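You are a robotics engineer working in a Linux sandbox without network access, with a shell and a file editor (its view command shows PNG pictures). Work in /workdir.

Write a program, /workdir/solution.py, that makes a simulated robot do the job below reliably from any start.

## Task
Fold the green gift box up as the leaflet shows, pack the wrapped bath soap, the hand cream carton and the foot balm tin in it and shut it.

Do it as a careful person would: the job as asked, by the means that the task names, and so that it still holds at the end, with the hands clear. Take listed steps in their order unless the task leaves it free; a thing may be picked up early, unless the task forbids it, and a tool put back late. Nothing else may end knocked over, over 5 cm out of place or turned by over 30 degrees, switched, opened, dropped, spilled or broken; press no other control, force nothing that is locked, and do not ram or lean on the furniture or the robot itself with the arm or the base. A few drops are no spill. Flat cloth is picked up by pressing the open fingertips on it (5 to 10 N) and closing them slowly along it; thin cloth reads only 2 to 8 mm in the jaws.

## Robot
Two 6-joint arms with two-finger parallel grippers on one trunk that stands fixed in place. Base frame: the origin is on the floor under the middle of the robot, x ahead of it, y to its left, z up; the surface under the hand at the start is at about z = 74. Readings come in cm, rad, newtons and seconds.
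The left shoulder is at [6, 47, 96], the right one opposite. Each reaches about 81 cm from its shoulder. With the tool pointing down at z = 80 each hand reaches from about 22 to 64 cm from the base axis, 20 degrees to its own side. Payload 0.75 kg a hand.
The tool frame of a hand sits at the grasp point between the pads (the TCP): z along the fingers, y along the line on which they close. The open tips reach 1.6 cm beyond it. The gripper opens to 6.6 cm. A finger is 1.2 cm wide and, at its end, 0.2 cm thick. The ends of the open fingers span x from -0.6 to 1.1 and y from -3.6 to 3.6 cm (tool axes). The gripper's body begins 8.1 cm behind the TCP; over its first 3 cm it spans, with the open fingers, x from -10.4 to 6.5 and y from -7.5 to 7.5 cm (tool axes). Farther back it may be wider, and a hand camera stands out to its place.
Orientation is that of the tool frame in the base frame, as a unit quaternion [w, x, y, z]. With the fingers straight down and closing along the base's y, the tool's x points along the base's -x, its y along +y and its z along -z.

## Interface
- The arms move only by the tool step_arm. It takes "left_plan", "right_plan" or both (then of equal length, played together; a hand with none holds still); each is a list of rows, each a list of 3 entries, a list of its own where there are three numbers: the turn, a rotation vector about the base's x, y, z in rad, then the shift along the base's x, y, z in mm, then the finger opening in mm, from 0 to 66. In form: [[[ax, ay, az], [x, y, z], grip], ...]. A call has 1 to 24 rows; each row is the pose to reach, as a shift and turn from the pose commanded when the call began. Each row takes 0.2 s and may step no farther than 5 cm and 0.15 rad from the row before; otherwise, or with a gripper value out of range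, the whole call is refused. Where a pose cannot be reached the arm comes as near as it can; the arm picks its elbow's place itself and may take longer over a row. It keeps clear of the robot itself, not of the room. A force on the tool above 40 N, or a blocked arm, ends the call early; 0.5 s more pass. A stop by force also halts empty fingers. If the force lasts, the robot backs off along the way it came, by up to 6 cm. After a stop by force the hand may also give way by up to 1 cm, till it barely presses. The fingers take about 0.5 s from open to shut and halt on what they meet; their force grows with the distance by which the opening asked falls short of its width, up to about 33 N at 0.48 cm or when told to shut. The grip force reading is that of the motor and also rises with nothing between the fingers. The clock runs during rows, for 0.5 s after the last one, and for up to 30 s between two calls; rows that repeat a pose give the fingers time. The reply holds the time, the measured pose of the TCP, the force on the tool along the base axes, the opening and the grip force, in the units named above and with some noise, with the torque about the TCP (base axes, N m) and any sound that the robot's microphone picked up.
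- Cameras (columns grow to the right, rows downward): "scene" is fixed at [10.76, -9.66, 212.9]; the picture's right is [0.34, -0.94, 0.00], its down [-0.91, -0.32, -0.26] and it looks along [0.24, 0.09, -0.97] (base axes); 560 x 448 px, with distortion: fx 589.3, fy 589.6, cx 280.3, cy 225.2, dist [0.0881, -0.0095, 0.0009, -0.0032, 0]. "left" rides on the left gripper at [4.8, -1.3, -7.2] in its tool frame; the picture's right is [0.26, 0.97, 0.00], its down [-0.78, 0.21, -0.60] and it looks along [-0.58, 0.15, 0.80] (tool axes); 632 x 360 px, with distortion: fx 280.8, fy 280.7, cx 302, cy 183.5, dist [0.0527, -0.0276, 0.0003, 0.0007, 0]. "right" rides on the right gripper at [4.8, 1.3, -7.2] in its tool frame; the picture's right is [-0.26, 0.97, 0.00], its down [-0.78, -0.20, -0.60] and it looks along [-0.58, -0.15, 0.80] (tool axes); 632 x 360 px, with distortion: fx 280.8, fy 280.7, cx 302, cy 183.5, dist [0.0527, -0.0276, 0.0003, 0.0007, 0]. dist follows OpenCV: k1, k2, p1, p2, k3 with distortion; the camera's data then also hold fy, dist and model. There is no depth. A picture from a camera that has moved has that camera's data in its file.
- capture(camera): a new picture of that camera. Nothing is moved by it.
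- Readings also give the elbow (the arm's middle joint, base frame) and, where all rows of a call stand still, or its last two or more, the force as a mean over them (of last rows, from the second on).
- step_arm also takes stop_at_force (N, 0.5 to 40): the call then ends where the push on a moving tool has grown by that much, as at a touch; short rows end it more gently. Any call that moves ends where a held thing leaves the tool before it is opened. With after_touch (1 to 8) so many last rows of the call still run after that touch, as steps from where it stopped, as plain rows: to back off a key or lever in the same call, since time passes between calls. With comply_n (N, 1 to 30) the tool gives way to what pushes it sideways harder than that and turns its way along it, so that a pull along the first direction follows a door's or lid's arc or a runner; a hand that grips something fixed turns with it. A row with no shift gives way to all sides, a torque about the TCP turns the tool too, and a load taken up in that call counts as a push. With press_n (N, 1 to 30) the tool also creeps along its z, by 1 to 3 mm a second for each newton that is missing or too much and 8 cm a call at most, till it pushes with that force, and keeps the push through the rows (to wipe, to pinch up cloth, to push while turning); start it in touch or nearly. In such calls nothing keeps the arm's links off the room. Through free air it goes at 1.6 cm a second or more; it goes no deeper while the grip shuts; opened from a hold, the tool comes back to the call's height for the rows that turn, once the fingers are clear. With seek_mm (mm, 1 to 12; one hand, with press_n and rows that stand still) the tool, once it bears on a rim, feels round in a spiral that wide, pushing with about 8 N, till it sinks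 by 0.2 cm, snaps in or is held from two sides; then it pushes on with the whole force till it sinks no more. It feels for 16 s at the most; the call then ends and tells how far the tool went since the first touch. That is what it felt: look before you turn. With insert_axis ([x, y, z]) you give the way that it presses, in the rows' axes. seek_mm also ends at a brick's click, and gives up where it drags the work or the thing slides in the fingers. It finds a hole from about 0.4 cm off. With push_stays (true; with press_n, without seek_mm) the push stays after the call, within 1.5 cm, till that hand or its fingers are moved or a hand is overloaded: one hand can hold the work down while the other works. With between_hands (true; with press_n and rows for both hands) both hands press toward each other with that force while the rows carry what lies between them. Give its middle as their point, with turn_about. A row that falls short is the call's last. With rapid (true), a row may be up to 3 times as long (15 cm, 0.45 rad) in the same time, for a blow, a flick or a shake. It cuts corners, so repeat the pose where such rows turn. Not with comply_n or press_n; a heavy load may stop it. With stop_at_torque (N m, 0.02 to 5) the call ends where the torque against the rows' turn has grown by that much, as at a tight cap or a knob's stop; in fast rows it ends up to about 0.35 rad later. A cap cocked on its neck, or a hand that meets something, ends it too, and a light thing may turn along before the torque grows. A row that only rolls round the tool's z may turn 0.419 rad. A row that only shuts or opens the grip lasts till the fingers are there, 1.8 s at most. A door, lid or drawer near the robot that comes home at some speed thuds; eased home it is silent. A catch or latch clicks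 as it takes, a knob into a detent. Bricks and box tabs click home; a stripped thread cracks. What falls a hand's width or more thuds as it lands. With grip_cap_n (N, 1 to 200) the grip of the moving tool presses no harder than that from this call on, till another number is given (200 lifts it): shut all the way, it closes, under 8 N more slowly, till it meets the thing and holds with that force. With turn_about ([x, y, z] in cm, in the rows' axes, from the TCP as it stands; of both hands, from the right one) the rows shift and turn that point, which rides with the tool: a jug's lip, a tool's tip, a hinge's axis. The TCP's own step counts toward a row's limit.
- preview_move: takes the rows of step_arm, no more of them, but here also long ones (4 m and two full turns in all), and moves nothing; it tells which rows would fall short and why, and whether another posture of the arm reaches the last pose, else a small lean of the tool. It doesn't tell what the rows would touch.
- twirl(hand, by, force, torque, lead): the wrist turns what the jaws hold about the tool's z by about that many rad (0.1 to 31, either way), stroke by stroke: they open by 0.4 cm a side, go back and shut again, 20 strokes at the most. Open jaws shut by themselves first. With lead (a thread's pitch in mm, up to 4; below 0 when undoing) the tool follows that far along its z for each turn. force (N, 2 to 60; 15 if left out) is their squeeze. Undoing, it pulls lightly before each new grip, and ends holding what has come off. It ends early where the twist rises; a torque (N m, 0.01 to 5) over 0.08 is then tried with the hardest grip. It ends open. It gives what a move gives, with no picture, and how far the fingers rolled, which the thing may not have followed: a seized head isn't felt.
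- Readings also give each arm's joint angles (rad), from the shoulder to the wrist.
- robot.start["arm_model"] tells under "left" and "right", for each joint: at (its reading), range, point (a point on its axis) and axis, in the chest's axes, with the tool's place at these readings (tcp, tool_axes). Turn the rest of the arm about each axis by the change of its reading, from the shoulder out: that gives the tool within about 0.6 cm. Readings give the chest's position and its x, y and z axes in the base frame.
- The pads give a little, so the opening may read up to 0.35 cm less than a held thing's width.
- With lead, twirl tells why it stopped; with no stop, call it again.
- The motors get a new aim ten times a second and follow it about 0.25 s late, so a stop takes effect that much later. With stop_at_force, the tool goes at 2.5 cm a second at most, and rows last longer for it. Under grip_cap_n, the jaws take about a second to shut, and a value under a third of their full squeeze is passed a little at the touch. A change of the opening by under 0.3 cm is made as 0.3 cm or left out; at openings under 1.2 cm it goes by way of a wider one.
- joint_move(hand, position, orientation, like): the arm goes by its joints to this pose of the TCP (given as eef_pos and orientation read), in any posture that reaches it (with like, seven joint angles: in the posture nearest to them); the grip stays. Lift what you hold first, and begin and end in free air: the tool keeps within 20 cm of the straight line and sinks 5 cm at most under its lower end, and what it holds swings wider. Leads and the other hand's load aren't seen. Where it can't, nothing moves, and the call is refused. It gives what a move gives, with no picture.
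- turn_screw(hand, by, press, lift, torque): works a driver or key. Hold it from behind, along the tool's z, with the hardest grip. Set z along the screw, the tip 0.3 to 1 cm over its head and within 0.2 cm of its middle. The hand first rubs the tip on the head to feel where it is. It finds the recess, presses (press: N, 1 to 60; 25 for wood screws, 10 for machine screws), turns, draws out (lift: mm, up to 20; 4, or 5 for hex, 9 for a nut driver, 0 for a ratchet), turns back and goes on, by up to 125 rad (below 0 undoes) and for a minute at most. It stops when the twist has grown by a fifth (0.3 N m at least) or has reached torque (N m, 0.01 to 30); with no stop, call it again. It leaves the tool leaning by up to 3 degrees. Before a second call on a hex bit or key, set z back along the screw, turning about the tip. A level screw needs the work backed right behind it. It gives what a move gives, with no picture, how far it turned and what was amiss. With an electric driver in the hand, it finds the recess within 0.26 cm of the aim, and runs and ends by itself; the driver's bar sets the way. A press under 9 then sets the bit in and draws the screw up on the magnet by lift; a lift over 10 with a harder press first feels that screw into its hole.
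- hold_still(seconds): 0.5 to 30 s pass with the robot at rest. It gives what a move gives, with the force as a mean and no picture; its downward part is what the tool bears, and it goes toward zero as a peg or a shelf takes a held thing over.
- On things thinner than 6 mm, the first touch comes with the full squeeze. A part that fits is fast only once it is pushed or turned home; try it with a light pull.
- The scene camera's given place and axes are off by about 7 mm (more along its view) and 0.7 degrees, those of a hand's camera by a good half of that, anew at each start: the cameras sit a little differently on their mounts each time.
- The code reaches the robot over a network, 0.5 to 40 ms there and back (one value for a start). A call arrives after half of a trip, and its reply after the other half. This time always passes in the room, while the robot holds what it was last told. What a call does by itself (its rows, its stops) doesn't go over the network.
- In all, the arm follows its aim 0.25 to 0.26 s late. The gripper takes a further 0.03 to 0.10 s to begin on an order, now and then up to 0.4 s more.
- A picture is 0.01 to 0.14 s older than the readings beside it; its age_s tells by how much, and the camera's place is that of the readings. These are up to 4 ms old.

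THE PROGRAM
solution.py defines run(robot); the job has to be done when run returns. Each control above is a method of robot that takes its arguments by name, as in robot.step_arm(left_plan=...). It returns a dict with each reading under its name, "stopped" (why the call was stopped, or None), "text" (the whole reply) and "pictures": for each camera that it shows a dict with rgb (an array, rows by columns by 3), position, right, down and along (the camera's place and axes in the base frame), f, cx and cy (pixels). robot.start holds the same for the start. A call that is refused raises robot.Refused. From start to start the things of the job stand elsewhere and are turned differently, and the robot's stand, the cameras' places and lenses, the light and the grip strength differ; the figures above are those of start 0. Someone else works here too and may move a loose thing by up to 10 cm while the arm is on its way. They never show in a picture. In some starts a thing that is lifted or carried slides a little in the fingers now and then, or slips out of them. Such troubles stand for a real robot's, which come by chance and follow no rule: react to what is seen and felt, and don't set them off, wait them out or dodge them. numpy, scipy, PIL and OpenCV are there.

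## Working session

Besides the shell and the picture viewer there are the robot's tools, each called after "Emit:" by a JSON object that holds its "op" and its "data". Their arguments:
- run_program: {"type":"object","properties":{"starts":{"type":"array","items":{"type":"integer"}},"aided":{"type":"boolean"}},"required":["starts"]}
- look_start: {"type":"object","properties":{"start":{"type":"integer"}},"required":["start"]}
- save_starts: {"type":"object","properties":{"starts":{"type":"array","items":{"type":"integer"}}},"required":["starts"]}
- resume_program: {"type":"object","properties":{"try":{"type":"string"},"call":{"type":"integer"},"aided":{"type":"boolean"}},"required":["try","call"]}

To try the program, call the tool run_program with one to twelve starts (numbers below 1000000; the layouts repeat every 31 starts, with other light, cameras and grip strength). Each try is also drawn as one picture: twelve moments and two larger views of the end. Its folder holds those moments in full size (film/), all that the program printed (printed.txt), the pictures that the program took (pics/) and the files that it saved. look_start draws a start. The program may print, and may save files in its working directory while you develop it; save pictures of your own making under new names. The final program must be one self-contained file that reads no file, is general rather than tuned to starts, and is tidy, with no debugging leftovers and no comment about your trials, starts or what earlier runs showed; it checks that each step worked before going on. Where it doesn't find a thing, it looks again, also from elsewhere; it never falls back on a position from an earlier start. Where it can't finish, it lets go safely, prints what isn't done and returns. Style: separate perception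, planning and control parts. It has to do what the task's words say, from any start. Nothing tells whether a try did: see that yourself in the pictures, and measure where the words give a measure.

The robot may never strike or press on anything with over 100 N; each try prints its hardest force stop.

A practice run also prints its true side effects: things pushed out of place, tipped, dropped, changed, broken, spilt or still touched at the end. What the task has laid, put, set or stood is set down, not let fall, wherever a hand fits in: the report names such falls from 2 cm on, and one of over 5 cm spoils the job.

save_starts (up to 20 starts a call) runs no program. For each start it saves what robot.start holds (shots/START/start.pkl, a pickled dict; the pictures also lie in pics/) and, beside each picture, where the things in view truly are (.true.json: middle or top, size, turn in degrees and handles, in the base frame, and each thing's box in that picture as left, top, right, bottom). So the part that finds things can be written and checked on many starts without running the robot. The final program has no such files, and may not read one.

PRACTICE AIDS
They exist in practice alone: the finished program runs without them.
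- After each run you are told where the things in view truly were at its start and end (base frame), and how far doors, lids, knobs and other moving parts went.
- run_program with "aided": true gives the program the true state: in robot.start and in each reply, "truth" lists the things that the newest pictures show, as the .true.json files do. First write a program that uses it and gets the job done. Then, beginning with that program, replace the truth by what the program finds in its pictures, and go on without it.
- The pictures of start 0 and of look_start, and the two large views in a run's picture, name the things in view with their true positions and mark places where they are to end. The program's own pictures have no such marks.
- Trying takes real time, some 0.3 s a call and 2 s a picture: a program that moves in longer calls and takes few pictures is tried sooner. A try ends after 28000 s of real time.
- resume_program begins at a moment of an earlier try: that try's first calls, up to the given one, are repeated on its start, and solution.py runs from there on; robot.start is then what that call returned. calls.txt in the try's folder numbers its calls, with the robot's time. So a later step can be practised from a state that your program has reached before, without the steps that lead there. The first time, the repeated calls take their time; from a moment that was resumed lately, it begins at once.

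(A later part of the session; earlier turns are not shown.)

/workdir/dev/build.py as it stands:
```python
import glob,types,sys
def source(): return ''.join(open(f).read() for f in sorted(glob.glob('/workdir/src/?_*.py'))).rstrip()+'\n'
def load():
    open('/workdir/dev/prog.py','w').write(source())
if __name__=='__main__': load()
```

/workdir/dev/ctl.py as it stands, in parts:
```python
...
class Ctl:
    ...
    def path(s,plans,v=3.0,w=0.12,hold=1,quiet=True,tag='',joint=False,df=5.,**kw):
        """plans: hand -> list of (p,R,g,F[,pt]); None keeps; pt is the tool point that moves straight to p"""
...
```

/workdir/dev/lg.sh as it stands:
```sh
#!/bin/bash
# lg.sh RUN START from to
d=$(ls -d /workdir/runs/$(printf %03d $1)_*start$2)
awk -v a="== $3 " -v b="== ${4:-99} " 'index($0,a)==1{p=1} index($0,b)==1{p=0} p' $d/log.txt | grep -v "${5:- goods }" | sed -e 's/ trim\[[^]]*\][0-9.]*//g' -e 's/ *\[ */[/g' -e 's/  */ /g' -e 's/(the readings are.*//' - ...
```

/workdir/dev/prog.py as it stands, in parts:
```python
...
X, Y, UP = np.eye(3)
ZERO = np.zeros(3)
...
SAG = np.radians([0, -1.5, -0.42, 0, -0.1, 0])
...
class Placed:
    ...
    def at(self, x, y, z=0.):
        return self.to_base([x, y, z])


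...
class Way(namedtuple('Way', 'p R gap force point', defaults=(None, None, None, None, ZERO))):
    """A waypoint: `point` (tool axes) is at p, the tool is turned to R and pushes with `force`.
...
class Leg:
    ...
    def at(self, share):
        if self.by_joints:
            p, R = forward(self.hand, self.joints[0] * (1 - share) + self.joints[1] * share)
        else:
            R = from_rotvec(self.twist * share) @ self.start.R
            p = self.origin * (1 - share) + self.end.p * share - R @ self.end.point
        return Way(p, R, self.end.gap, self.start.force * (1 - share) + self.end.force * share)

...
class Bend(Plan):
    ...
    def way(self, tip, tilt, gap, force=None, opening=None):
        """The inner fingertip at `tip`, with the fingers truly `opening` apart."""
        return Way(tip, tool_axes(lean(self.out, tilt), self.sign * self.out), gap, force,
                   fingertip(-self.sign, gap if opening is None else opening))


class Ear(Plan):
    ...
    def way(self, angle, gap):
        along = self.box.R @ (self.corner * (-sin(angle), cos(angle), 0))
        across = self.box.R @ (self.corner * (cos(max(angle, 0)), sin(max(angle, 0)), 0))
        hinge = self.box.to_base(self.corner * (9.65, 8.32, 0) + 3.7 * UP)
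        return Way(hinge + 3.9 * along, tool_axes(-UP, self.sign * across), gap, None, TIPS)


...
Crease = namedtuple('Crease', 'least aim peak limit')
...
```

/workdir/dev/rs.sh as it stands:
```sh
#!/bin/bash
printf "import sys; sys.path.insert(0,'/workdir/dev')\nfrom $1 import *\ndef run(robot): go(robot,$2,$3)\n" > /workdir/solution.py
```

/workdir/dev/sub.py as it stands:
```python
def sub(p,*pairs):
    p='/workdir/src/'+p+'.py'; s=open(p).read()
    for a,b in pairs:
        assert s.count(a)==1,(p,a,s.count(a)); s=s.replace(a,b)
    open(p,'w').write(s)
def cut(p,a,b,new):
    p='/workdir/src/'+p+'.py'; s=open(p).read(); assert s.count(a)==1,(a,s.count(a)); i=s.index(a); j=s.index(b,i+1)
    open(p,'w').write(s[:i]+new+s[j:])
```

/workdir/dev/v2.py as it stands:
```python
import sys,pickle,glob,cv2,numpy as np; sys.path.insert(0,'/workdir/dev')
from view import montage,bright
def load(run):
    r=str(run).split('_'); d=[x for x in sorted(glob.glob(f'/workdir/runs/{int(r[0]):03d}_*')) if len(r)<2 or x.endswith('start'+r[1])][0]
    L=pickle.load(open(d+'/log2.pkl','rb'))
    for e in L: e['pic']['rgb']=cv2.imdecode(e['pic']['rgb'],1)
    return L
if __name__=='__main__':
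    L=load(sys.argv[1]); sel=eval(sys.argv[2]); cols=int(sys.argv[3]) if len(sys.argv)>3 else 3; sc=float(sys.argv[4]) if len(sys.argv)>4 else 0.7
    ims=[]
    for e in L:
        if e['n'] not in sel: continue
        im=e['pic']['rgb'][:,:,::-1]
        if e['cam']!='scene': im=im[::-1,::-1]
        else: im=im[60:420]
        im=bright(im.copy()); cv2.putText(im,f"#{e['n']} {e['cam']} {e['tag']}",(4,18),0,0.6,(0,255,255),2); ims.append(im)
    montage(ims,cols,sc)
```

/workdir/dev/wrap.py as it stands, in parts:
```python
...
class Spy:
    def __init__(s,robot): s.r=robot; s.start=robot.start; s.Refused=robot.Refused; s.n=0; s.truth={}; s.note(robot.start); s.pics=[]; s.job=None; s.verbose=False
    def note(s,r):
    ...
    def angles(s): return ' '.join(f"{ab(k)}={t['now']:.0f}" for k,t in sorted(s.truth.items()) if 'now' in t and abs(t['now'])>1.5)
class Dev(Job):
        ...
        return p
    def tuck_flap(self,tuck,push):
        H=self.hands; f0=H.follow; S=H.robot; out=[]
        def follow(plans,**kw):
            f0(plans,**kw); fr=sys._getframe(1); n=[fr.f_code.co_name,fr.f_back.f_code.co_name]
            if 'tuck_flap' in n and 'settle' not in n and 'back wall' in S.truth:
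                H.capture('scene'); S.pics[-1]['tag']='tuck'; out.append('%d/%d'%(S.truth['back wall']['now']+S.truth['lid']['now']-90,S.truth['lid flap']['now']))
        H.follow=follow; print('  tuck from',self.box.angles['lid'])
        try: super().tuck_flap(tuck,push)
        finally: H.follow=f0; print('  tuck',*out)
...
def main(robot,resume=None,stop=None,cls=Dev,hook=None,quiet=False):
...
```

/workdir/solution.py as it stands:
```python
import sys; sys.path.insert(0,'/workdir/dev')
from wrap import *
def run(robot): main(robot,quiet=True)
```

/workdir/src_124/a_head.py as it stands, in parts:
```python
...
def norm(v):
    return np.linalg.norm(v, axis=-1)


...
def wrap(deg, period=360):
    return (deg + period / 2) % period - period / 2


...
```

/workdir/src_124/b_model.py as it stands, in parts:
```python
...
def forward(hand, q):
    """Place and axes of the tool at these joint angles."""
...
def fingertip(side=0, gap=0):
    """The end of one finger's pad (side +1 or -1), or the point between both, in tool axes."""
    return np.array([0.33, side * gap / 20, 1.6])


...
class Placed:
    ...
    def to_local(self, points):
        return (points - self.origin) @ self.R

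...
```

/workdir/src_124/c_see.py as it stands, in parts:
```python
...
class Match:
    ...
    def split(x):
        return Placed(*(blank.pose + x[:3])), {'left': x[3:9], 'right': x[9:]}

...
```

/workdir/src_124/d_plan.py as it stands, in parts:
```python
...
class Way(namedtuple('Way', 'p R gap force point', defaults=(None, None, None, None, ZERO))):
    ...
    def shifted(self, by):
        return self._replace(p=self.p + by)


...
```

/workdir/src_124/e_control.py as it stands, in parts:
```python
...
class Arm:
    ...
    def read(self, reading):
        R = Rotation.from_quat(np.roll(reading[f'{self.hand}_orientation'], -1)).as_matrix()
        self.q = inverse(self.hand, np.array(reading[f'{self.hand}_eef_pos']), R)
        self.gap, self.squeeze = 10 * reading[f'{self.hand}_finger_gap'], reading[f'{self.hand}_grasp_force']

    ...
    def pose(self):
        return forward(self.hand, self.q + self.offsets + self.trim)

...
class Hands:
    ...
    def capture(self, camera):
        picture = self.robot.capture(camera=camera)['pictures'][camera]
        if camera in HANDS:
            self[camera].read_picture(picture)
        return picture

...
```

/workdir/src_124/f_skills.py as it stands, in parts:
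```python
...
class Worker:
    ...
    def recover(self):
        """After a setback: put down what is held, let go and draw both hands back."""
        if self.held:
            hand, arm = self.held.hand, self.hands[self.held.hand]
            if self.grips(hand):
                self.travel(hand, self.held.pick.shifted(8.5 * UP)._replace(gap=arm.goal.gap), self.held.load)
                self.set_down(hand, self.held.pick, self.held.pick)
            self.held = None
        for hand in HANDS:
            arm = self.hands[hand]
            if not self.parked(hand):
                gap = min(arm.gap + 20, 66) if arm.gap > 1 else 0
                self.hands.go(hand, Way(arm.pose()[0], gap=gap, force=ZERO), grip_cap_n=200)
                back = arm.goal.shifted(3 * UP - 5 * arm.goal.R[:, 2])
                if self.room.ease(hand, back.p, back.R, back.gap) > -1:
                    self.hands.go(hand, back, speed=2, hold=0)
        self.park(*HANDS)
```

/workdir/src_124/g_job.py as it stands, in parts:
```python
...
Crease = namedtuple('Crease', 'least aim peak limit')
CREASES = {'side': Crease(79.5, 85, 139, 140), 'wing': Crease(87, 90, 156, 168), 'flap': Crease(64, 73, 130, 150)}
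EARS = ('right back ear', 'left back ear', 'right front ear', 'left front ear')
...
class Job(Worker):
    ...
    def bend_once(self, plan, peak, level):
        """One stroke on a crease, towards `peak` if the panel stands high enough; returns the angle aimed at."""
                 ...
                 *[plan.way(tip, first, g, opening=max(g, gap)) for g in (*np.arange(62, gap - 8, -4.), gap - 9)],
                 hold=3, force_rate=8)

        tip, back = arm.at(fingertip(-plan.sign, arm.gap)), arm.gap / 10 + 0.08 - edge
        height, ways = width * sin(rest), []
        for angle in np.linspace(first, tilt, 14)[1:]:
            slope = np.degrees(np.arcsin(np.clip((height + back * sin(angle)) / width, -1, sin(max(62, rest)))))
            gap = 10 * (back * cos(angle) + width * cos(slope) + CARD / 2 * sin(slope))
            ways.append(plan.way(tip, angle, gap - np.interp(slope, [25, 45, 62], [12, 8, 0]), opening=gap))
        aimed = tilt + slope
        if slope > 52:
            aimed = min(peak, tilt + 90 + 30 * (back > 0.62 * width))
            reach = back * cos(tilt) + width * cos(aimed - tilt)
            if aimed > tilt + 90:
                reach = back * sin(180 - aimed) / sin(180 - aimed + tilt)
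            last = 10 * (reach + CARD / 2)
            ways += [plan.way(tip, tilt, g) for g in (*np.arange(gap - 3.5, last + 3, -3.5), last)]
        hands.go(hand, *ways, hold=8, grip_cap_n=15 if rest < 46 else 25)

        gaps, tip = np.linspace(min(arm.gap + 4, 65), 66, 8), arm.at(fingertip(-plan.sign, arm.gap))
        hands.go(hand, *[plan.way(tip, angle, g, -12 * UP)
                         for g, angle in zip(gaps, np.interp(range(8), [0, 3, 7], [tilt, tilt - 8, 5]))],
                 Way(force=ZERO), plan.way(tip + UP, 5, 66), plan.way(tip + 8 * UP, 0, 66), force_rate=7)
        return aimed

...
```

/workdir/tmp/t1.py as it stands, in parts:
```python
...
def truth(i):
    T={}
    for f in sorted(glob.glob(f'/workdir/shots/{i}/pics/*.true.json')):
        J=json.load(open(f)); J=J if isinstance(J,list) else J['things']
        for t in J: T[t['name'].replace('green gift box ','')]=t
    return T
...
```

View /workdir/tmp/a.png

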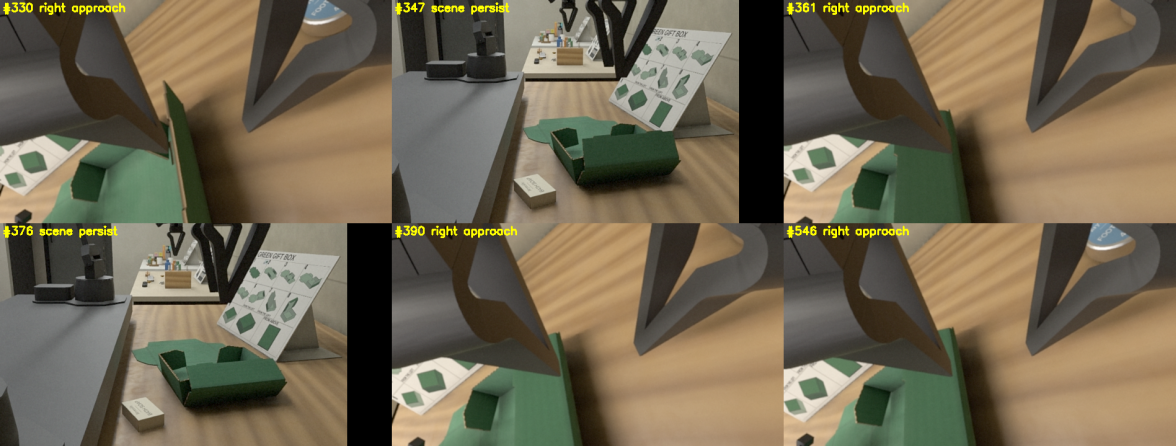

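View /workdir/tmp/v.png

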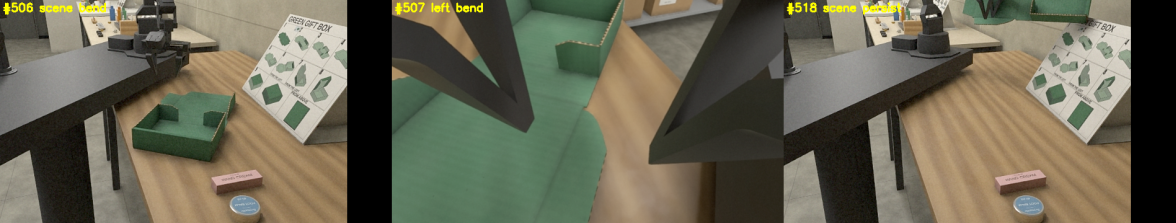

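```bash
cd /workdir && python3 - <<'E'
import glob,re
rows=[]
for d in sorted(glob.glob('runs/*')):
    n=int(d[5:8])
    if n<85: continue
    try: L=open(d+'/log.txt').read()
    except: continue
    m=re.search(r'== 8 #\d+.*',L)
    if not m or '== 2' not in L: continue
    a=dict(re.findall(r'(\w+)=(-?\d+)',m[0])); seg=L[m.end():].split('== 9')[0]
    if 'fw=' not in seg: continue
    rows.append((min(int(a['ls']),int(a['rs'])),max(int(a['ls']),int(a['rs'])),int(a['lfe']),int(a['rfe']),seg.count('did not come down'),seg.count('did not click'),d[5:]))
for r in sorted(rows): print(*r,end=' | ')
print()
for d in sorted(glob.glob('runs/109*')+glob.glob('runs/12[14]*')):
    L=open(d+'/log.txt').read().split('\n'); C=[l.split() for l in open(d+'/calls.txt')]; T={int(c[0]):(float(c[1]),c[3]) for c in C if c[0].isdigit()}
    step=0;last=''
    for l in L:
        if l.startswith('=='): step=l.split()[1]
        if re.match(r'  #\d+ (bend|approach)',l): last=re.findall(r'\w+=-?\d+/-?\d+',l)[:1]
        m=re.search(r'!(\d+) .*row (\d+) \((\w).*at (\d+) N',l)
        if m:
            n=int(m[1]); k=n
            while T[k][1]!='capture': k-=1
            print(d[5:],step,'row',m[2],m[3],m[4],last,[round(T[i][0]-T[i-1][0],1) for i in range(k+1,n+1)])
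E
```

```text
78 83 89 89 0 0 103_start341 | 79 80 90 89 7 0 124_start365 | 79 83 90 88 0 0 124_start368 | 80 82 90 88 3 0 099_start312 | 80 83 89 89 0 0 103_start350 | 80 85 89 88 0 0 103_start352 | 80 86 88 88 0 0 103_start348 | 80 86 90 88 0 0 103_start343 | 81 81 90 89 0 0 124_start370 | 81 84 89 90 0 0 103_start347 | 81 86 90 88 0 0 124_start372 | 82 83 89 88 0 0 109_start361 | 82 83 89 89 0 0 099_start310 | 82 83 89 89 0 0 121_start362 | 82 83 89 90 0 0 109_start357 | 82 83 89 90 0 0 124_start369 | 82 83 90 88 0 0 121_start358 | 82 84 89 89 0 0 091_start5 | 82 84 90 88 0 0 109_start358 | 82 84 90 89 0 0 121_start357 | 82 85 89 89 0 0 124_start366 | 82 85 90 88 0 0 109_start354 | 83 83 89 88 0 0 103_start345 | 83 83 89 88 0 0 109_start356 | 83 83 89 88 1 0 121_start356 | 83 83 89 89 0 0 099_start320 | 83 84 89 88 0 0 099_start311 | 83 84 90 88 0 0 099_start313 | 83 85 89 89 0 0 091_start26 | 83 85 91 89 0 0 109_start349 | 83 87 90 89 0 0 099_start318 | 84 84 90 88 0 0 124_start371 | 84 85 90 88 0 0 109_start355 | 84 85 90 89 0 0 121_start355 | 84 87 89 88 1 0 124_start367 | 85 87 90 89 1 2 091_start12 | 
109_start349 2 row 2 l 40 ['rs=23/23'] [1.8, 1.1, 1.1, 0.8, 1.0, 1.5, 2.3, 4.3, 2.2, 0.7]
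109_start349 3 row 9 l 40 ['ls=5/6'] [1.9, 1.1, 0.9, 0.9, 1.6, 12.1, 2.1]
109_start354 2 row 10 l 40 ['ls=1/0'] [2.1, 1.1, 0.9, 1.5, 2.6, 2.5]
109_start354 10 row 4 l 40 ['llw=-1/0'] [1.4, 1.1, 0.9, 1.0, 0.9, 1.5, 2.1]
109_start355 2 row 11 r 40 ['rs=-0/0'] [1.8, 1.2, 0.9, 0.9, 1.0, 1.5, 12.0, 2.6]
109_start356 2 row 10 l 40 ['rs=-3/0'] [1.8, 1.2, 0.9, 0.9, 1.0, 1.5, 11.9, 2.5]
109_start356 2 row 9 l 40 ['ls=1/5'] [2.2, 1.1, 1.5, 7.0, 2.2]
109_start356 17 row 12 r 40 ['bw=18/21'] [2.0, 1.0, 5.4, 1.1, 2.4, 1.5, 2.8]
109_start356 17 row 17 r 42 ['bw=18/21'] [6.3]
109_start356 17 row 17 r 42 [] [5.8]
109_start356 17 row 17 r 46 [] [4.8]
109_start356 17 row 17 r 46 [] [5.1]
109_start356 17 row 17 r 47 [] [5.2]
109_start356 17 row 5 r 48 [] [2.3]
109_start358 9 row 9 l 45 ['rlw=79/82'] [1.3, 1.1, 0.9, 1.5, 3.1, 2.3]
109_start361 3 row 11 l 40 ['rs=15/11'] [2.4, 1.2, 0.9, 0.9, 1.0, 1.5, 11.7, 2.7]
109_start365 2 row 9 r 40 ['rs=5/6'] [2.3, 1.1, 1.0, 0.9, 0.9, 1.6, 11.9, 2.2]
109_start365 3 row 11 r 43 ['rs=78/78'] [2.1, 1.1, 0.9, 1.0, 1.5, 2.8, 2.6]
121_start349 3 row 10 r 40 ['ls=9/9'] [1.8, 1.1, 0.9, 0.9, 0.9, 1.6, 6.9, 2.3]
121_start355 9 row 2 l 40 ['rlw=83/85'] [1.2, 1.1, 1.0, 1.7, 8.2, 0.8]
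121_start357 2 row 10 l 47 ['rs=76/77'] [2.0, 1.2, 0.9, 1.5, 2.5, 2.5]
121_start358 3 row 13 l 40 ['ls=3/0'] [1.7, 1.1, 1.0, 1.5, 11.9, 2.9]
121_start358 8 row 5 r 40 ['fw=3/0'] [3.0, 1.1, 0.9, 0.9, 1.5, 1.8, 5.3, 0.9, 2.5, 0.9, 1.0, 0.9, 1.4]
121_start358 8 row 2 r 40 [] [1.4, 1.0, 0.9, 1.5, 1.7, 1.4, 2.4, 0.7]
124_start365 8 row 4 r 40 ['fw=54/52'] [4.1, 0.9, 5.4, 5.3, 0.7, 1.2]
124_start366 10 row 2 l 44 ['llw=16/15'] [1.2, 1.1, 0.9, 1.5, 11.9, 4.7, 0.8]
124_start367 3 row 11 l 40 ['rs=16/9'] [1.7, 1.1, 1.0, 1.0, 1.6, 11.9, 2.6]
124_start367 3 row 14 l 40 ['rs=53/54'] [2.0, 1.1, 0.9, 1.6, 2.3, 3.3]
124_start367 3 row 13 l 40 ['rs=57/58'] [1.8, 1.1, 0.9, 1.6, 2.3, 3.1]
124_start367 10 row 5 l 41 ['llw=-2/0'] [1.3, 1.1, 0.9, 1.0, 0.9, 1.6, 1.1, 1.0, 0.9, 0.9, 1.6, 1.7]
124_start368 8 row 2 r 42 ['fw=2/0'] [3.1, 1.1, 0.9, 0.9, 1.5, 1.7, 5.4, 0.9, 2.5, 0.9]
124_start368 8 row 2 r 40 [] [1.4, 1.0, 1.5, 1.7, 1.3, 2.4, 0.8]
124_start369 10 row 2 l 40 ['llw=82/82'] [1.3, 1.1, 1.0, 0.9, 1.0, 1.5, 1.1, 1.0, 1.5, 3.6, 0.8]
124_start370 8 row 2 l 41 ['fw=55/52'] [4.2, 0.9, 0.9, 5.4, 5.7, 1.0, 1.5, 0.9]
124_start371 2 row 11 l 40 ['ls=-0/0'] [1.8, 1.1, 0.9, 1.0, 0.9, 1.6, 11.9, 2.8]
124_start371 3 row 11 l 40 ['rs=42/41'] [2.0, 1.1, 0.9, 1.0, 0.9, 1.6, 2.5, 2.6]
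124_start371 8 row 6 r 40 ['fw=0/-0'] [3.1, 1.1, 0.9, 1.0, 0.9, 1.6, 1.7]
124_start371 8 row 2 r 40 [] [1.5, 0.9, 1.0, 0.9, 1.5, 1.8, 1.3, 2.0, 0.8]
124_start371 9 row 13 l 40 ['rlw=13/10'] [1.2, 1.1, 1.6, 11.7, 3.1]
```

```bash
cd /workdir && cat > dev/tlook.py <<'E'
from wrap import *
def hook(job):
    H=job.hands; S=H.robot
    for a in H.arms.values(): a.read(S.start); a.goal=Way(*a.pose(),a.goal.gap,ZERO); a.command=forward(a.hand,a.q+SAG); a.lag=np.zeros(6)
    a=H['left']; b=job.box
    def show(tag):
        H.capture('scene'); H.capture('left'); r=getattr(S,'last',S.start)
        print(tag,S.n,b.to_local(a.at(fingertip(1,a.gap))),b.to_local(a.at(fingertip(-1,a.gap))),a.gap,a.squeeze,r['left_wrist_force'],S.angles(),S.truth['green gift box']['centre'])
    show('start')
    H.go('left',Way(a.pose()[0],gap=min(a.gap+20,66),force=ZERO),grip_cap_n=200); show('open')
    H.go('left',a.goal.shifted(1*UP-1.7*a.goal.R[:,2]),speed=2); show('back')
    H.go('left',a.goal.shifted(2*UP-3.3*a.goal.R[:,2]),speed=2); show('back')
def go(robot,run,start): main(robot,resume=(run,507,start),hook=hook)
E
dev/rs.sh tlook 124 366
```

```text
(no output)
```

Emit:
{"op": "resume_program", "data": {"try": "124_start366", "call": 514, "aided": true}}

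```text
start 366: the program ran to its end; ended at 890 s after 2 calls; force stops 1, the hardest at 44 N; side effects: gb box lid is still touched; gb box left dust is still touched; picture: runs/125_start366/film.png
truly, at the start (base frame, cm): green gift box middle [34.4, 21.1, 74.1], turned 48.0 degrees; wrapped bath soap middle [43.8, -4.2, 75.1], turned -27.0 degrees; green gift box inside top [34.2, 21.3, 74.3], turned 48.0 degrees; hand cream carton middle [55.9, -20.6, 75.1], turned 92.0 degrees; foot balm tin middle [53.4, 2.3, 75.1], turned -116.0 degrees; green gift box right side middle [42.6, 30.3, 74.1], turned to 0.0 degrees (shut 90.0, open 0.0); green gift box right front ear middle [51.0, 22.7, 74.1], turned to -0.0 degrees (shut 90.0, open 0.0); green gift box right back ear middle [34.3, 37.8, 74.1], turned to 0.0 degrees (shut 90.0, open 0.0); green gift box front wall middle [42.8, 13.5, 74.1], turned to -0.0 degrees (shut 90.0, open 0.0); leaflet middle [66.1, 36.0, 87.3], turned -53.0 degrees; green gift box wall top middle [45.0, 11.5, 74.1], turned to -0.0 degrees (shut 90.0, open 0.0); green gift box back wall middle [26.0, 28.7, 74.1], turned to -0.0 degrees (shut 90.0, open 0.0); green gift box inner wall middle [47.2, 9.6, 74.1], turned to -0.0 degrees (shut 90.0, open 0.0); green gift box left side middle [26.1, 12.0, 74.1], turned to 0.0 degrees (shut 90.0, open 0.0); green gift box right lid wing middle [25.3, 44.6, 74.1], turned to 0.0 degrees (shut 90.0, open 0.0); green gift box left front ear middle [34.5, 4.5, 74.1], turned to -0.0 degrees (shut 90.0, open 0.0)
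truly, at the end (base frame, cm): green gift box middle [42.9, 2.4, 74.2], turned 9.0 degrees; wrapped bath soap middle [66.5, -30.1, 75.1], turned 1.0 degrees; hand cream carton middle [61.8, -10.3, 75.1], turned 45.0 degrees; foot balm tin middle [65.5, -17.6, 75.1], turned -142.0 degrees; green gift box left lid wing middle [29.3, 23.0, 75.8], turned to 55.4 degrees (shut 90.0, open 0.0); green gift box lid middle [39.6, 24.2, 74.2], turned to 0.1 degrees (shut 90.0, open 0.0); green gift box left back ear middle [35.0, 9.7, 76.9], turned to 88.5 degrees (shut 90.0, open 0.0); green gift box lid flap middle [38.1, 34.5, 74.2], turned to 0.3 degrees (shut 90.0, open 0.0); green gift box back wall middle [41.2, 13.6, 74.2], turned to -0.1 degrees (shut 90.0, open 0.0); green gift box right lid wing middle [48.6, 26.0, 76.2], turned to 92.0 degrees (shut 90.0, open 0.0); green gift box right back ear middle [48.4, 11.7, 76.9], turned to 88.4 degrees (shut 90.0, open 0.0); green gift box left side middle [33.4, 0.9, 76.8], turned to 89.1 degrees (shut 90.0, open 0.0); green gift box right side middle [52.5, 3.8, 76.8], turned to 89.1 degrees (shut 90.0, open 0.0); green gift box wall top middle [44.2, -5.9, 79.5], turned to 87.6 degrees (shut 90.0, open 0.0); green gift box front wall middle [44.2, -6.2, 76.8], turned to 89.5 degrees (shut 90.0, open 0.0); leaflet middle [66.1, 36.0, 87.3], turned -53.0 degrees
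truly, parts that move: green gift box right side turns from 90 (shut) to 0 (open) degrees: 0 at the start, 0 to 148.8 on the way, 89.1 at the end; green gift box right front ear turns from 90 (shut) to 0 (open) degrees: -0 at the start, -34.1 to 160.9 on the way, 89.6 at the end; green gift box right back ear turns from 90 (shut) to 0 (open) degrees: 0 at the start, -34 to 159.8 on the way, 88.4 at the end; green gift box front wall turns from 90 (shut) to 0 (open) degrees: -0 at the start, -0.8 to 90.6 on the way, 89.5 at the end; green gift box wall top turns from 90 (shut) to 0 (open) degrees: -0 at the start, -0.1 to 87.7 on the way, 87.6 at the end; green gift box back wall turns from 90 (shut) to 0 (open) degrees: -0 at the start, -1.6 to 10.9 on the way, -0.1 at the end; green gift box inner wall turns from 90 (shut) to 0 (open) degrees: -0 at the start, -1.1 to 111.3 on the way, 91.7 at the end; green gift box left side turns from 90 (shut) to 0 (open) degrees: 0 at the start, 0 to 147.4 on the way, 89.1 at the end
FAILED TypeError("'function' object is not subscriptable")
Traceback (most recent call last):
  File "/workdir/dev/wrap.py", line 107, in main
    if hook: return hook(job)
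                    ~~~~^^^^^
  File "/workdir/dev/tlook.py", line 9, in hook
    show('start')
    ~~~~^^^^^^^^^
  File "/workdir/dev/tlook.py", line 8, in show
    print(tag,S.n,b.to_local(a.at(fingertip(1,a.gap))),b.to_local(a.at(fingertip(-1,a.gap))),a.gap,a.squeeze,r['left_wrist_force'],S.angles(),S.truth['green gift box']['centre'])
                                                                                                             ~^^^^^^^^^^^^^^^^^^^^
TypeError: 'function' object is not subscriptable

#509 [1s] fw=90 iw=92 lbe=88 lfe=90 llw=55 ls=89 rbe=88 rfe=90 rlw=92 rs=89 wt=88
```

```bash
cd /workdir && sed -i 's/s.verbose=False$/s.verbose=False; s.last=robot.start/' dev/wrap.py && dev/rs.sh tlook 124 366
```

```text
(no output)
```

Emit:
{"op": "resume_program", "data": {"try": "124_start366", "call": 514, "aided": true}}

```text
start 366: the program ran to its end; ended at 893 s after 11 calls; force stops 1, the hardest at 44 N; side effects: gb box lid is still touched; picture: runs/126_start366/film.png
truly, at the start (base frame, cm): green gift box middle [34.4, 21.1, 74.1], turned 48.0 degrees; wrapped bath soap middle [43.8, -4.2, 75.1], turned -27.0 degrees; green gift box inside top [34.2, 21.3, 74.3], turned 48.0 degrees; hand cream carton middle [55.9, -20.6, 75.1], turned 92.0 degrees; foot balm tin middle [53.4, 2.3, 75.1], turned -116.0 degrees; green gift box right side middle [42.6, 30.3, 74.1], turned to 0.0 degrees (shut 90.0, open 0.0); green gift box right front ear middle [51.0, 22.7, 74.1], turned to -0.0 degrees (shut 90.0, open 0.0); green gift box right back ear middle [34.3, 37.8, 74.1], turned to 0.0 degrees (shut 90.0, open 0.0); green gift box front wall middle [42.8, 13.5, 74.1], turned to -0.0 degrees (shut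 90.0, open 0.0); leaflet middle [66.1, 36.0, 87.3], turned -53.0 degrees; green gift box wall top middle [45.0, 11.5, 74.1], turned to -0.0 degrees (shut 90.0, open 0.0); green gift box back wall middle [26.0, 28.7, 74.1], turned to -0.0 degrees (shut 90.0, open 0.0); green gift box inner wall middle [47.2, 9.6, 74.1], turned to -0.0 degrees (shut 90.0, open 0.0); green gift box left side middle [26.1, 12.0, 74.1], turned to 0.0 degrees (shut 90.0, open 0.0); green gift box right lid wing middle [25.3, 44.6, 74.1], turned to 0.0 degrees (shut 90.0, open 0.0); green gift box left front ear middle [34.5, 4.5, 74.1], turned to -0.0 degrees (shut 90.0, open 0.0)
truly, at the end (base frame, cm): green gift box middle [47.3, 3.5, 76.6], turned 9.0 degrees; wrapped bath soap middle [66.5, -30.1, 75.1], turned 1.0 degrees; green gift box inside top [47.3, 3.6, 76.7], turned 9.0 degrees; hand cream carton middle [61.8, -10.3, 75.1], turned 45.0 degrees; foot balm tin middle [65.5, -17.6, 75.1], turned -142.0 degrees; green gift box left lid wing middle [33.3, 23.8, 80.5], turned to 36.2 degrees (shut 90.0, open 0.0); green gift box lid middle [44.0, 25.2, 79.1], turned to -6.4 degrees (shut 90.0, open 0.0); green gift box left back ear middle [39.5, 10.1, 80.9], turned to 88.5 degrees (shut 90.0, open 0.0); green gift box lid flap middle [42.5, 35.4, 79.3], turned to 0.3 degrees (shut 90.0, open 0.0); green gift box back wall middle [45.7, 14.5, 78.5], turned to -3.0 degrees (shut 90.0, open 0.0); green gift box right lid wing middle [53.0, 26.8, 81.0], turned to 92.0 degrees (shut 90.0, open 0.0); green gift box right back ear middle [52.9, 12.2, 80.7], turned to 88.4 degrees (shut 90.0, open 0.0); green gift box left side middle [37.8, 1.5, 79.3], turned to 89.1 degrees (shut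 90.0, open 0.0); green gift box right side middle [57.0, 4.5, 79.0], turned to 89.1 degrees (shut 90.0, open 0.0); green gift box wall top middle [48.8, -5.6, 80.2], turned to 87.6 degrees (shut 90.0, open 0.0); green gift box front wall middle [48.7, -5.4, 77.6], turned to 89.5 degrees (shut 90.0, open 0.0)
truly, parts that move: green gift box right side turns from 90 (shut) to 0 (open) degrees: 0 at the start, 0 to 89.1 on the way, 89.1 at the end; green gift box right front ear turns from 90 (shut) to 0 (open) degrees: -0 at the start, -0 to -0 on the way, -0 at the end; green gift box right back ear turns from 90 (shut) to 0 (open) degrees: 0 at the start, 0 to 88.4 on the way, 88.4 at the end; green gift box front wall turns from 90 (shut) to 0 (open) degrees: -0 at the start, -0 to 89.5 on the way, 89.5 at the end; green gift box wall top turns from 90 (shut) to 0 (open) degrees: -0 at the start, -0 to 87.6 on the way, 87.6 at the end; green gift box back wall turns from 90 (shut) to 0 (open) degrees: -0 at the start, -3 to -0 on the way, -3 at the end; green gift box inner wall turns from 90 (shut) to 0 (open) degrees: -0 at the start, -0 to -0 on the way, -0 at the end; green gift box left side turns from 90 (shut) to 0 (open) degrees: 0 at the start, 0 to 89.1 on the way, 89.1 at the end
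start 509 [-8.6 22.1  0.4] [-11.6  22.1   3.8] 44.800000000000004 1.4 [-2.9, 0.4, 0.9] fw=90 iw=92 lbe=88 lfe=90 llw=56 ls=89 rbe=88 rfe=90 rlw=92 rs=89 wt=88 [42.9, 2.4, 74.2]
open 512 [-8.4 22.   0.4] [-12.3  22.    5.2] 62.400000000000006 0.1 [-7.6, 3.0, 17.8] fw=90 iw=92 lbe=88 lfe=90 llw=36 ls=89 rbe=88 rfe=90 rlw=92 rs=89 wt=88 [43.0, 2.2, 74.2]
back 515 [-6.5 22.3  1.4] [-10.7  22.4   6.3] 64.80000000000001 0.1 [0.2, -0.4, -3.6] fw=90 iw=92 lbe=88 lfe=90 llw=36 ls=89 rbe=88 rfe=90 rlw=92 rs=89 wt=88 [45.0, 3.0, 74.5]
back 518 [-4.2 22.3  5.4] [-8.4 22.3 10.4] 64.80000000000001 0.1 [-0.5, -0.5, -2.6] bw=-3 fw=90 iw=92 lbe=88 lfe=90 llw=36 ls=89 l=-6 rbe=88 rfe=90 rlw=92 rs=89 wt=88 [47.3, 3.5, 76.6]
#518 [5s] bw=-3 fw=90 iw=92 lbe=88 lfe=90 llw=36 ls=89 l=-6 rbe=88 rfe=90 rlw=92 rs=89 wt=88
```

```bash
cd /workdir && python3 dev/v2.py 126_366 "range(600)" 4 0.5
```

```text
(no output)
```

View /workdir/tmp/v.png

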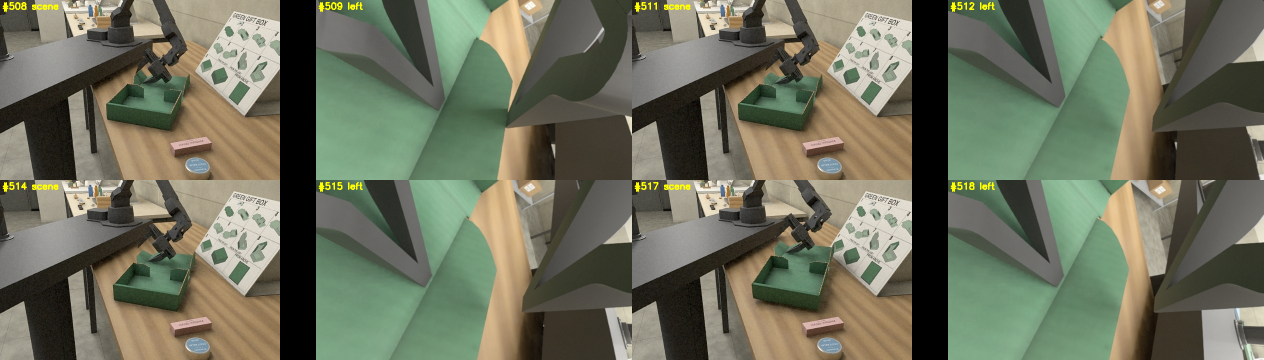

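```bash
cd /workdir && python3 - <<'E'
s=open('dev/wrap.py').read()
s=s.replace("    def tuck_flap(self,tuck,push):","""    def bend_once(self,plan,peak,level):
        H=self.hands; f0=H.follow; S=H.robot; out=[]
        def follow(plans,**kw):
            try: f0(plans,**kw)
            finally:
                if sys._getframe(2).f_code.co_name=='bend_once':
                    a=H[plan.hand]; t=a.at(fingertip(-plan.sign,a.gap))
                    out.append('%d(%.1f %.1f g%d/%d)'%(norm(np.array(S.last[plan.hand+'_wrist_force'])),(plan.crease-t)@plan.out,t[2]-74,a.gap,a.squeeze))
        H.follow=follow
        try: return super().bend_once(plan,peak,level)
        finally: H.follow=f0; print('  stroke',round(peak),*out[1:-1])
    def tuck_flap(self,tuck,push):""",1)
open('dev/wrap.py','w').write(s)
E
printf "import sys; sys.path.insert(0,'/workdir/dev')\nfrom wrap import *\ndef run(robot): main(robot,resume=(124,2,371),stop=4,quiet=True)\n" > solution.py; grep "^== [2-4]" runs/124_start371/log.txt runs/124_start365/log.txt runs/124_start367/log.txt | cut -c1-60
```

```text
runs/124_start371/log.txt:== 2 #34 raise the first side [47s
runs/124_start371/log.txt:== 3 #100 raise the second side [1
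runs/124_start371/log.txt:== 4 #175 fold the right back ear 
runs/124_start365/log.txt:== 2 #34 raise the first side [46s
runs/124_start365/log.txt:== 3 #90 raise the second side [10
runs/124_start365/log.txt:== 4 #177 fold the right back ear 
runs/124_start367/log.txt:== 2 #34 raise the first side [46s
runs/124_start367/log.txt:== 3 #79 raise the second side [94
runs/124_start367/log.txt:== 4 #192 fold the right back ear 
```

```bash
cd /workdir && python3 - <<'E'
import sys; sys.path.insert(0,'dev')
from sub import *
sub('g_job',("Crease(79.5, 85, 139, 140)","Crease(82, 85, 140, 145)"),
("""            ways.append(plan.way(tip, angle, gap - np.interp(slope, [25, 45, 62], [12, 8, 0]), opening=gap))
""","""            ways.append(plan.way(tip, angle, gap - np.interp(slope, [25, 45, 62], [12, 8, 0]),
                                 np.interp(angle, [10, 35], [-22, -16]) * UP, gap))
"""),
("""        gaps, tip = np.linspace(min(arm.gap + 4, 65), 66, 8), arm.at(fingertip(-plan.sign, arm.gap))
        hands.go(hand, *[plan.way(tip, angle, g, -12 * UP)
                         for g, angle in zip(gaps, np.interp(range(8), [0, 3, 7], [tilt, tilt - 8, 5]))],
""","""        gaps, tip = np.linspace(min(arm.gap + 4, 65), 66, 8), arm.at(fingertip(-plan.sign, arm.gap))
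        angles = np.interp(range(9), [1, 4, 8], [tilt, tilt - 8, 5])
        hands.go(hand, *[plan.way(tip, angle, g, -10 * UP, ahead)
                         for angle, g, ahead in zip(angles, [arm.goal.gap, *gaps], [*gaps, 66])],
"""))
sub('f_skills',("""                gap = min(arm.gap + 20, 66) if arm.gap > 1 else 0
                self.hands.go(hand, Way(arm.pose()[0], gap=gap, force=ZERO), grip_cap_n=200)
""","""                p, R = arm.pose()
                wider = min(16, 66 - arm.gap) if arm.gap > 1 else 0
                self.hands.go(hand, Way(p + (0.1 + wider / 20 * abs(R[2, 1])) * UP, force=ZERO))
                self.hands.go(hand, Way(gap=arm.gap + wider), grip_cap_n=200)
"""))
E
python3 dev/build.py
```

```text
(no output)
```

Emit:
{"op": "resume_program", "data": {"try": "124_start371", "call": 34, "aided": true}}

```text
start 371: the program ran to its end; ended at 450 s after 202 calls; force stops 1, the hardest at 40 N; side effects: none; picture: runs/127_start371/film.png
truly, at the start (base frame, cm): green gift box middle [43.6, 22.2, 74.1], turned 11.0 degrees; wrapped bath soap middle [54.3, -8.6, 75.1], turned -16.0 degrees; green gift box inside top [43.6, 22.3, 74.3], turned 11.0 degrees; hand cream carton middle [28.0, -3.1, 75.1], turned 39.0 degrees; foot balm tin middle [39.9, -8.0, 75.1], turned 4.0 degrees; green gift box left side middle [31.5, 19.9, 74.1], turned to 0.0 degrees (shut 90.0, open 0.0); green gift box left back ear middle [29.4, 30.9, 74.1], turned to 0.0 degrees (shut 90.0, open 0.0); green gift box back wall middle [41.5, 33.3, 74.1], turned to -0.0 degrees (shut 90.0, open 0.0); green gift box left front ear middle [33.6, 8.8, 74.1], turned to -0.0 degrees (shut 90.0, open 0.0); green gift box front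 wall middle [45.7, 11.0, 74.1], turned to -0.0 degrees (shut 90.0, open 0.0); green gift box wall top middle [46.3, 8.1, 74.1], turned to -0.0 degrees (shut 90.0, open 0.0); green gift box right side middle [55.7, 24.5, 74.1], turned to 0.0 degrees (shut 90.0, open 0.0); green gift box inner wall middle [46.8, 5.2, 74.1], turned to -0.0 degrees (shut 90.0, open 0.0); green gift box left lid wing middle [28.4, 42.1, 74.1], turned to 0.0 degrees (shut 90.0, open 0.0); green gift box lid middle [39.5, 43.9, 74.1], turned to 0.0 degrees (shut 90.0, open 0.0); green gift box right back ear middle [53.6, 35.5, 74.1], turned to 0.0 degrees (shut 90.0, open 0.0)
truly, at the end (base frame, cm): green gift box middle [38.1, 23.4, 74.1], turned 6.0 degrees; wrapped bath soap middle [54.3, -8.6, 75.1], turned -16.0 degrees; green gift box inside top [38.1, 23.6, 74.3], turned 6.0 degrees; hand cream carton middle [28.0, -3.1, 75.1], turned 39.0 degrees; foot balm tin middle [39.9, -8.0, 75.1], turned 4.0 degrees; green gift box right side middle [48.1, 24.5, 76.8], turned to 83.0 degrees (shut 90.0, open 0.0); green gift box right front ear middle [49.5, 13.4, 76.8], turned to -4.3 degrees (shut 90.0, open 0.0); green gift box right back ear middle [47.0, 35.7, 76.8], turned to -4.3 degrees (shut 90.0, open 0.0); green gift box front wall middle [39.4, 12.2, 74.2], turned to 0.1 degrees (shut 90.0, open 0.0); green gift box back wall middle [36.9, 34.7, 74.2], turned to 0.0 degrees (shut 90.0, open 0.0); green gift box wall top middle [39.7, 9.2, 74.2], turned to -0.1 degrees (shut 90.0, open 0.0); green gift box left side middle [28.3, 22.3, 76.8], turned to 85.1 degrees (shut 90.0, open 0.0); green gift box inner wall middle [40.0, 6.3, 74.2], turned to -0.1 degrees (shut 90.0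, open 0.0); green gift box left front ear middle [29.0, 11.2, 76.7], turned to -11.4 degrees (shut 90.0, open 0.0); green gift box left back ear middle [26.5, 33.4, 76.7], turned to -11.5 degrees (shut 90.0, open 0.0); green gift box right lid wing middle [46.9, 47.0, 74.2], turned to 0.2 degrees (shut 90.0, open 0.0)
truly, parts that move: green gift box left side turns from 90 (shut) to 0 (open) degrees: 0 at the start, 0 to 142.7 on the way, 85.1 at the end; green gift box left back ear turns from 90 (shut) to 0 (open) degrees: 0 at the start, -18.1 to 0.1 on the way, -11.5 at the end; green gift box back wall turns from 90 (shut) to 0 (open) degrees: -0 at the start, -0 to 0.2 on the way, 0 at the end; green gift box left front ear turns from 90 (shut) to 0 (open) degrees: -0 at the start, -19.6 to -0 on the way, -11.4 at the end; green gift box front wall turns from 90 (shut) to 0 (open) degrees: -0 at the start, -0 to 0.5 on the way, 0.1 at the end; green gift box wall top turns from 90 (shut) to 0 (open) degrees: -0 at the start, -0.1 to -0 on the way, -0.1 at the end; green gift box right side turns from 90 (shut) to 0 (open) degrees: 0 at the start, 0 to 142.5 on the way, 83 at the end; green gift box inner wall turns from 90 (shut) to 0 (open) degrees: -0 at the start, -0.1 to -0 on the way, -0.1 at the end
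3 Trying again: a move was stopped: stopped in row 8 (left hand): the force on the tool passed its limit at 40 N
#236 [240s] lbe=-12 lfe=-11 ls=85 rbe=-4 rfe=-4 rs=83
```

```bash
cd /workdir && dev/lg.sh 127 371 2 5 "plan \|goods\|approach" | sed -e 's/ [lr]\[.*\] e\[[^]]*\]//' -e 's/ .be=.*//' | cut -c1-120
```

```text
== 2 #34 raise the first side[0s] 
 stroke 140 29(0.8 0.3 g58/15) 18(0.3 0.4 g43/0)
 #49 bend ls=9/10
 stroke 140 22(0.6 0.3 g57/12) 21(0.1 0.5 g48/15)
 #60 bend ls=27/28
 stroke 140 19(1.1 0.3 g54/7) 12(0.2 0.5 g38/6)
 #72 bend ls=44/44
 stroke 140 19(2.0 0.2 g52/4) 27(1.3 0.2 g9/0)
 #82 bend ls=78/78
 stroke 140 17(3.9 0.2 g46/0) 21(3.4 0.3 g22/1)
 #92 bend ls=79/80
 stroke 145 18(4.0 0.3 g45/2) 22(3.2 0.4 g21/0)
 #102 bend ls=81/82
 stroke 145 22(4.1 0.3 g46/1) 23(3.6 0.4 g22/2)
 #114 bend ls=82/83
== 3 #114 raise the second side[93s]
 stroke 140 23(4.1 0.3 g44/4) 21(4.0 0.3 g25/2)
 #132 bend ls=83/84
 stroke 140 21(0.5 0.4 g59/16) 14(-0.1 0.5 g44/0)
 #146 bend rs=19/10
 stroke 140 24(1.0 0.4 g62/12) 17(0.3 0.7 g48/12)
 #157 bend rs=27/24
 !165['stopped in row 8 (left hand): force at 40 N 
 stroke 140 26(1.2 0.4 g58/13)
Trying again: a move was stopped: stopped in row 8 (left hand): force at 40 N 
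 #170 persist[40.5 22.6 7.3] e[0.1 -0.2 0. ] ls=81/83
 stroke 140 24(4.0 0.4 g43/4) 20(3.7 0.4 g24/1)
 #190 bend ls=85/86
 stroke 140 29(1.1 0.4 g57/13) 18(0.6 0.7 g42/8)
 #205 bend rs=40/39
 stroke 140 27(2.0 0.3 g54/3) 20(1.8 0.6 g12/11)
 #215 bend rs=77/77
 stroke 140 30(3.9 0.2 g44/3) 21(3.6 0.5 g24/3)
 #226 bend rs=81/82
 stroke 140 22(4.3 0.3 g46/6) 19(3.9 0.7 g25/1)
 #236 bend rs=83/83
travel err[0.4 0.6 0.7][-0.1 0.2 -0.1]
#236[240s]
```

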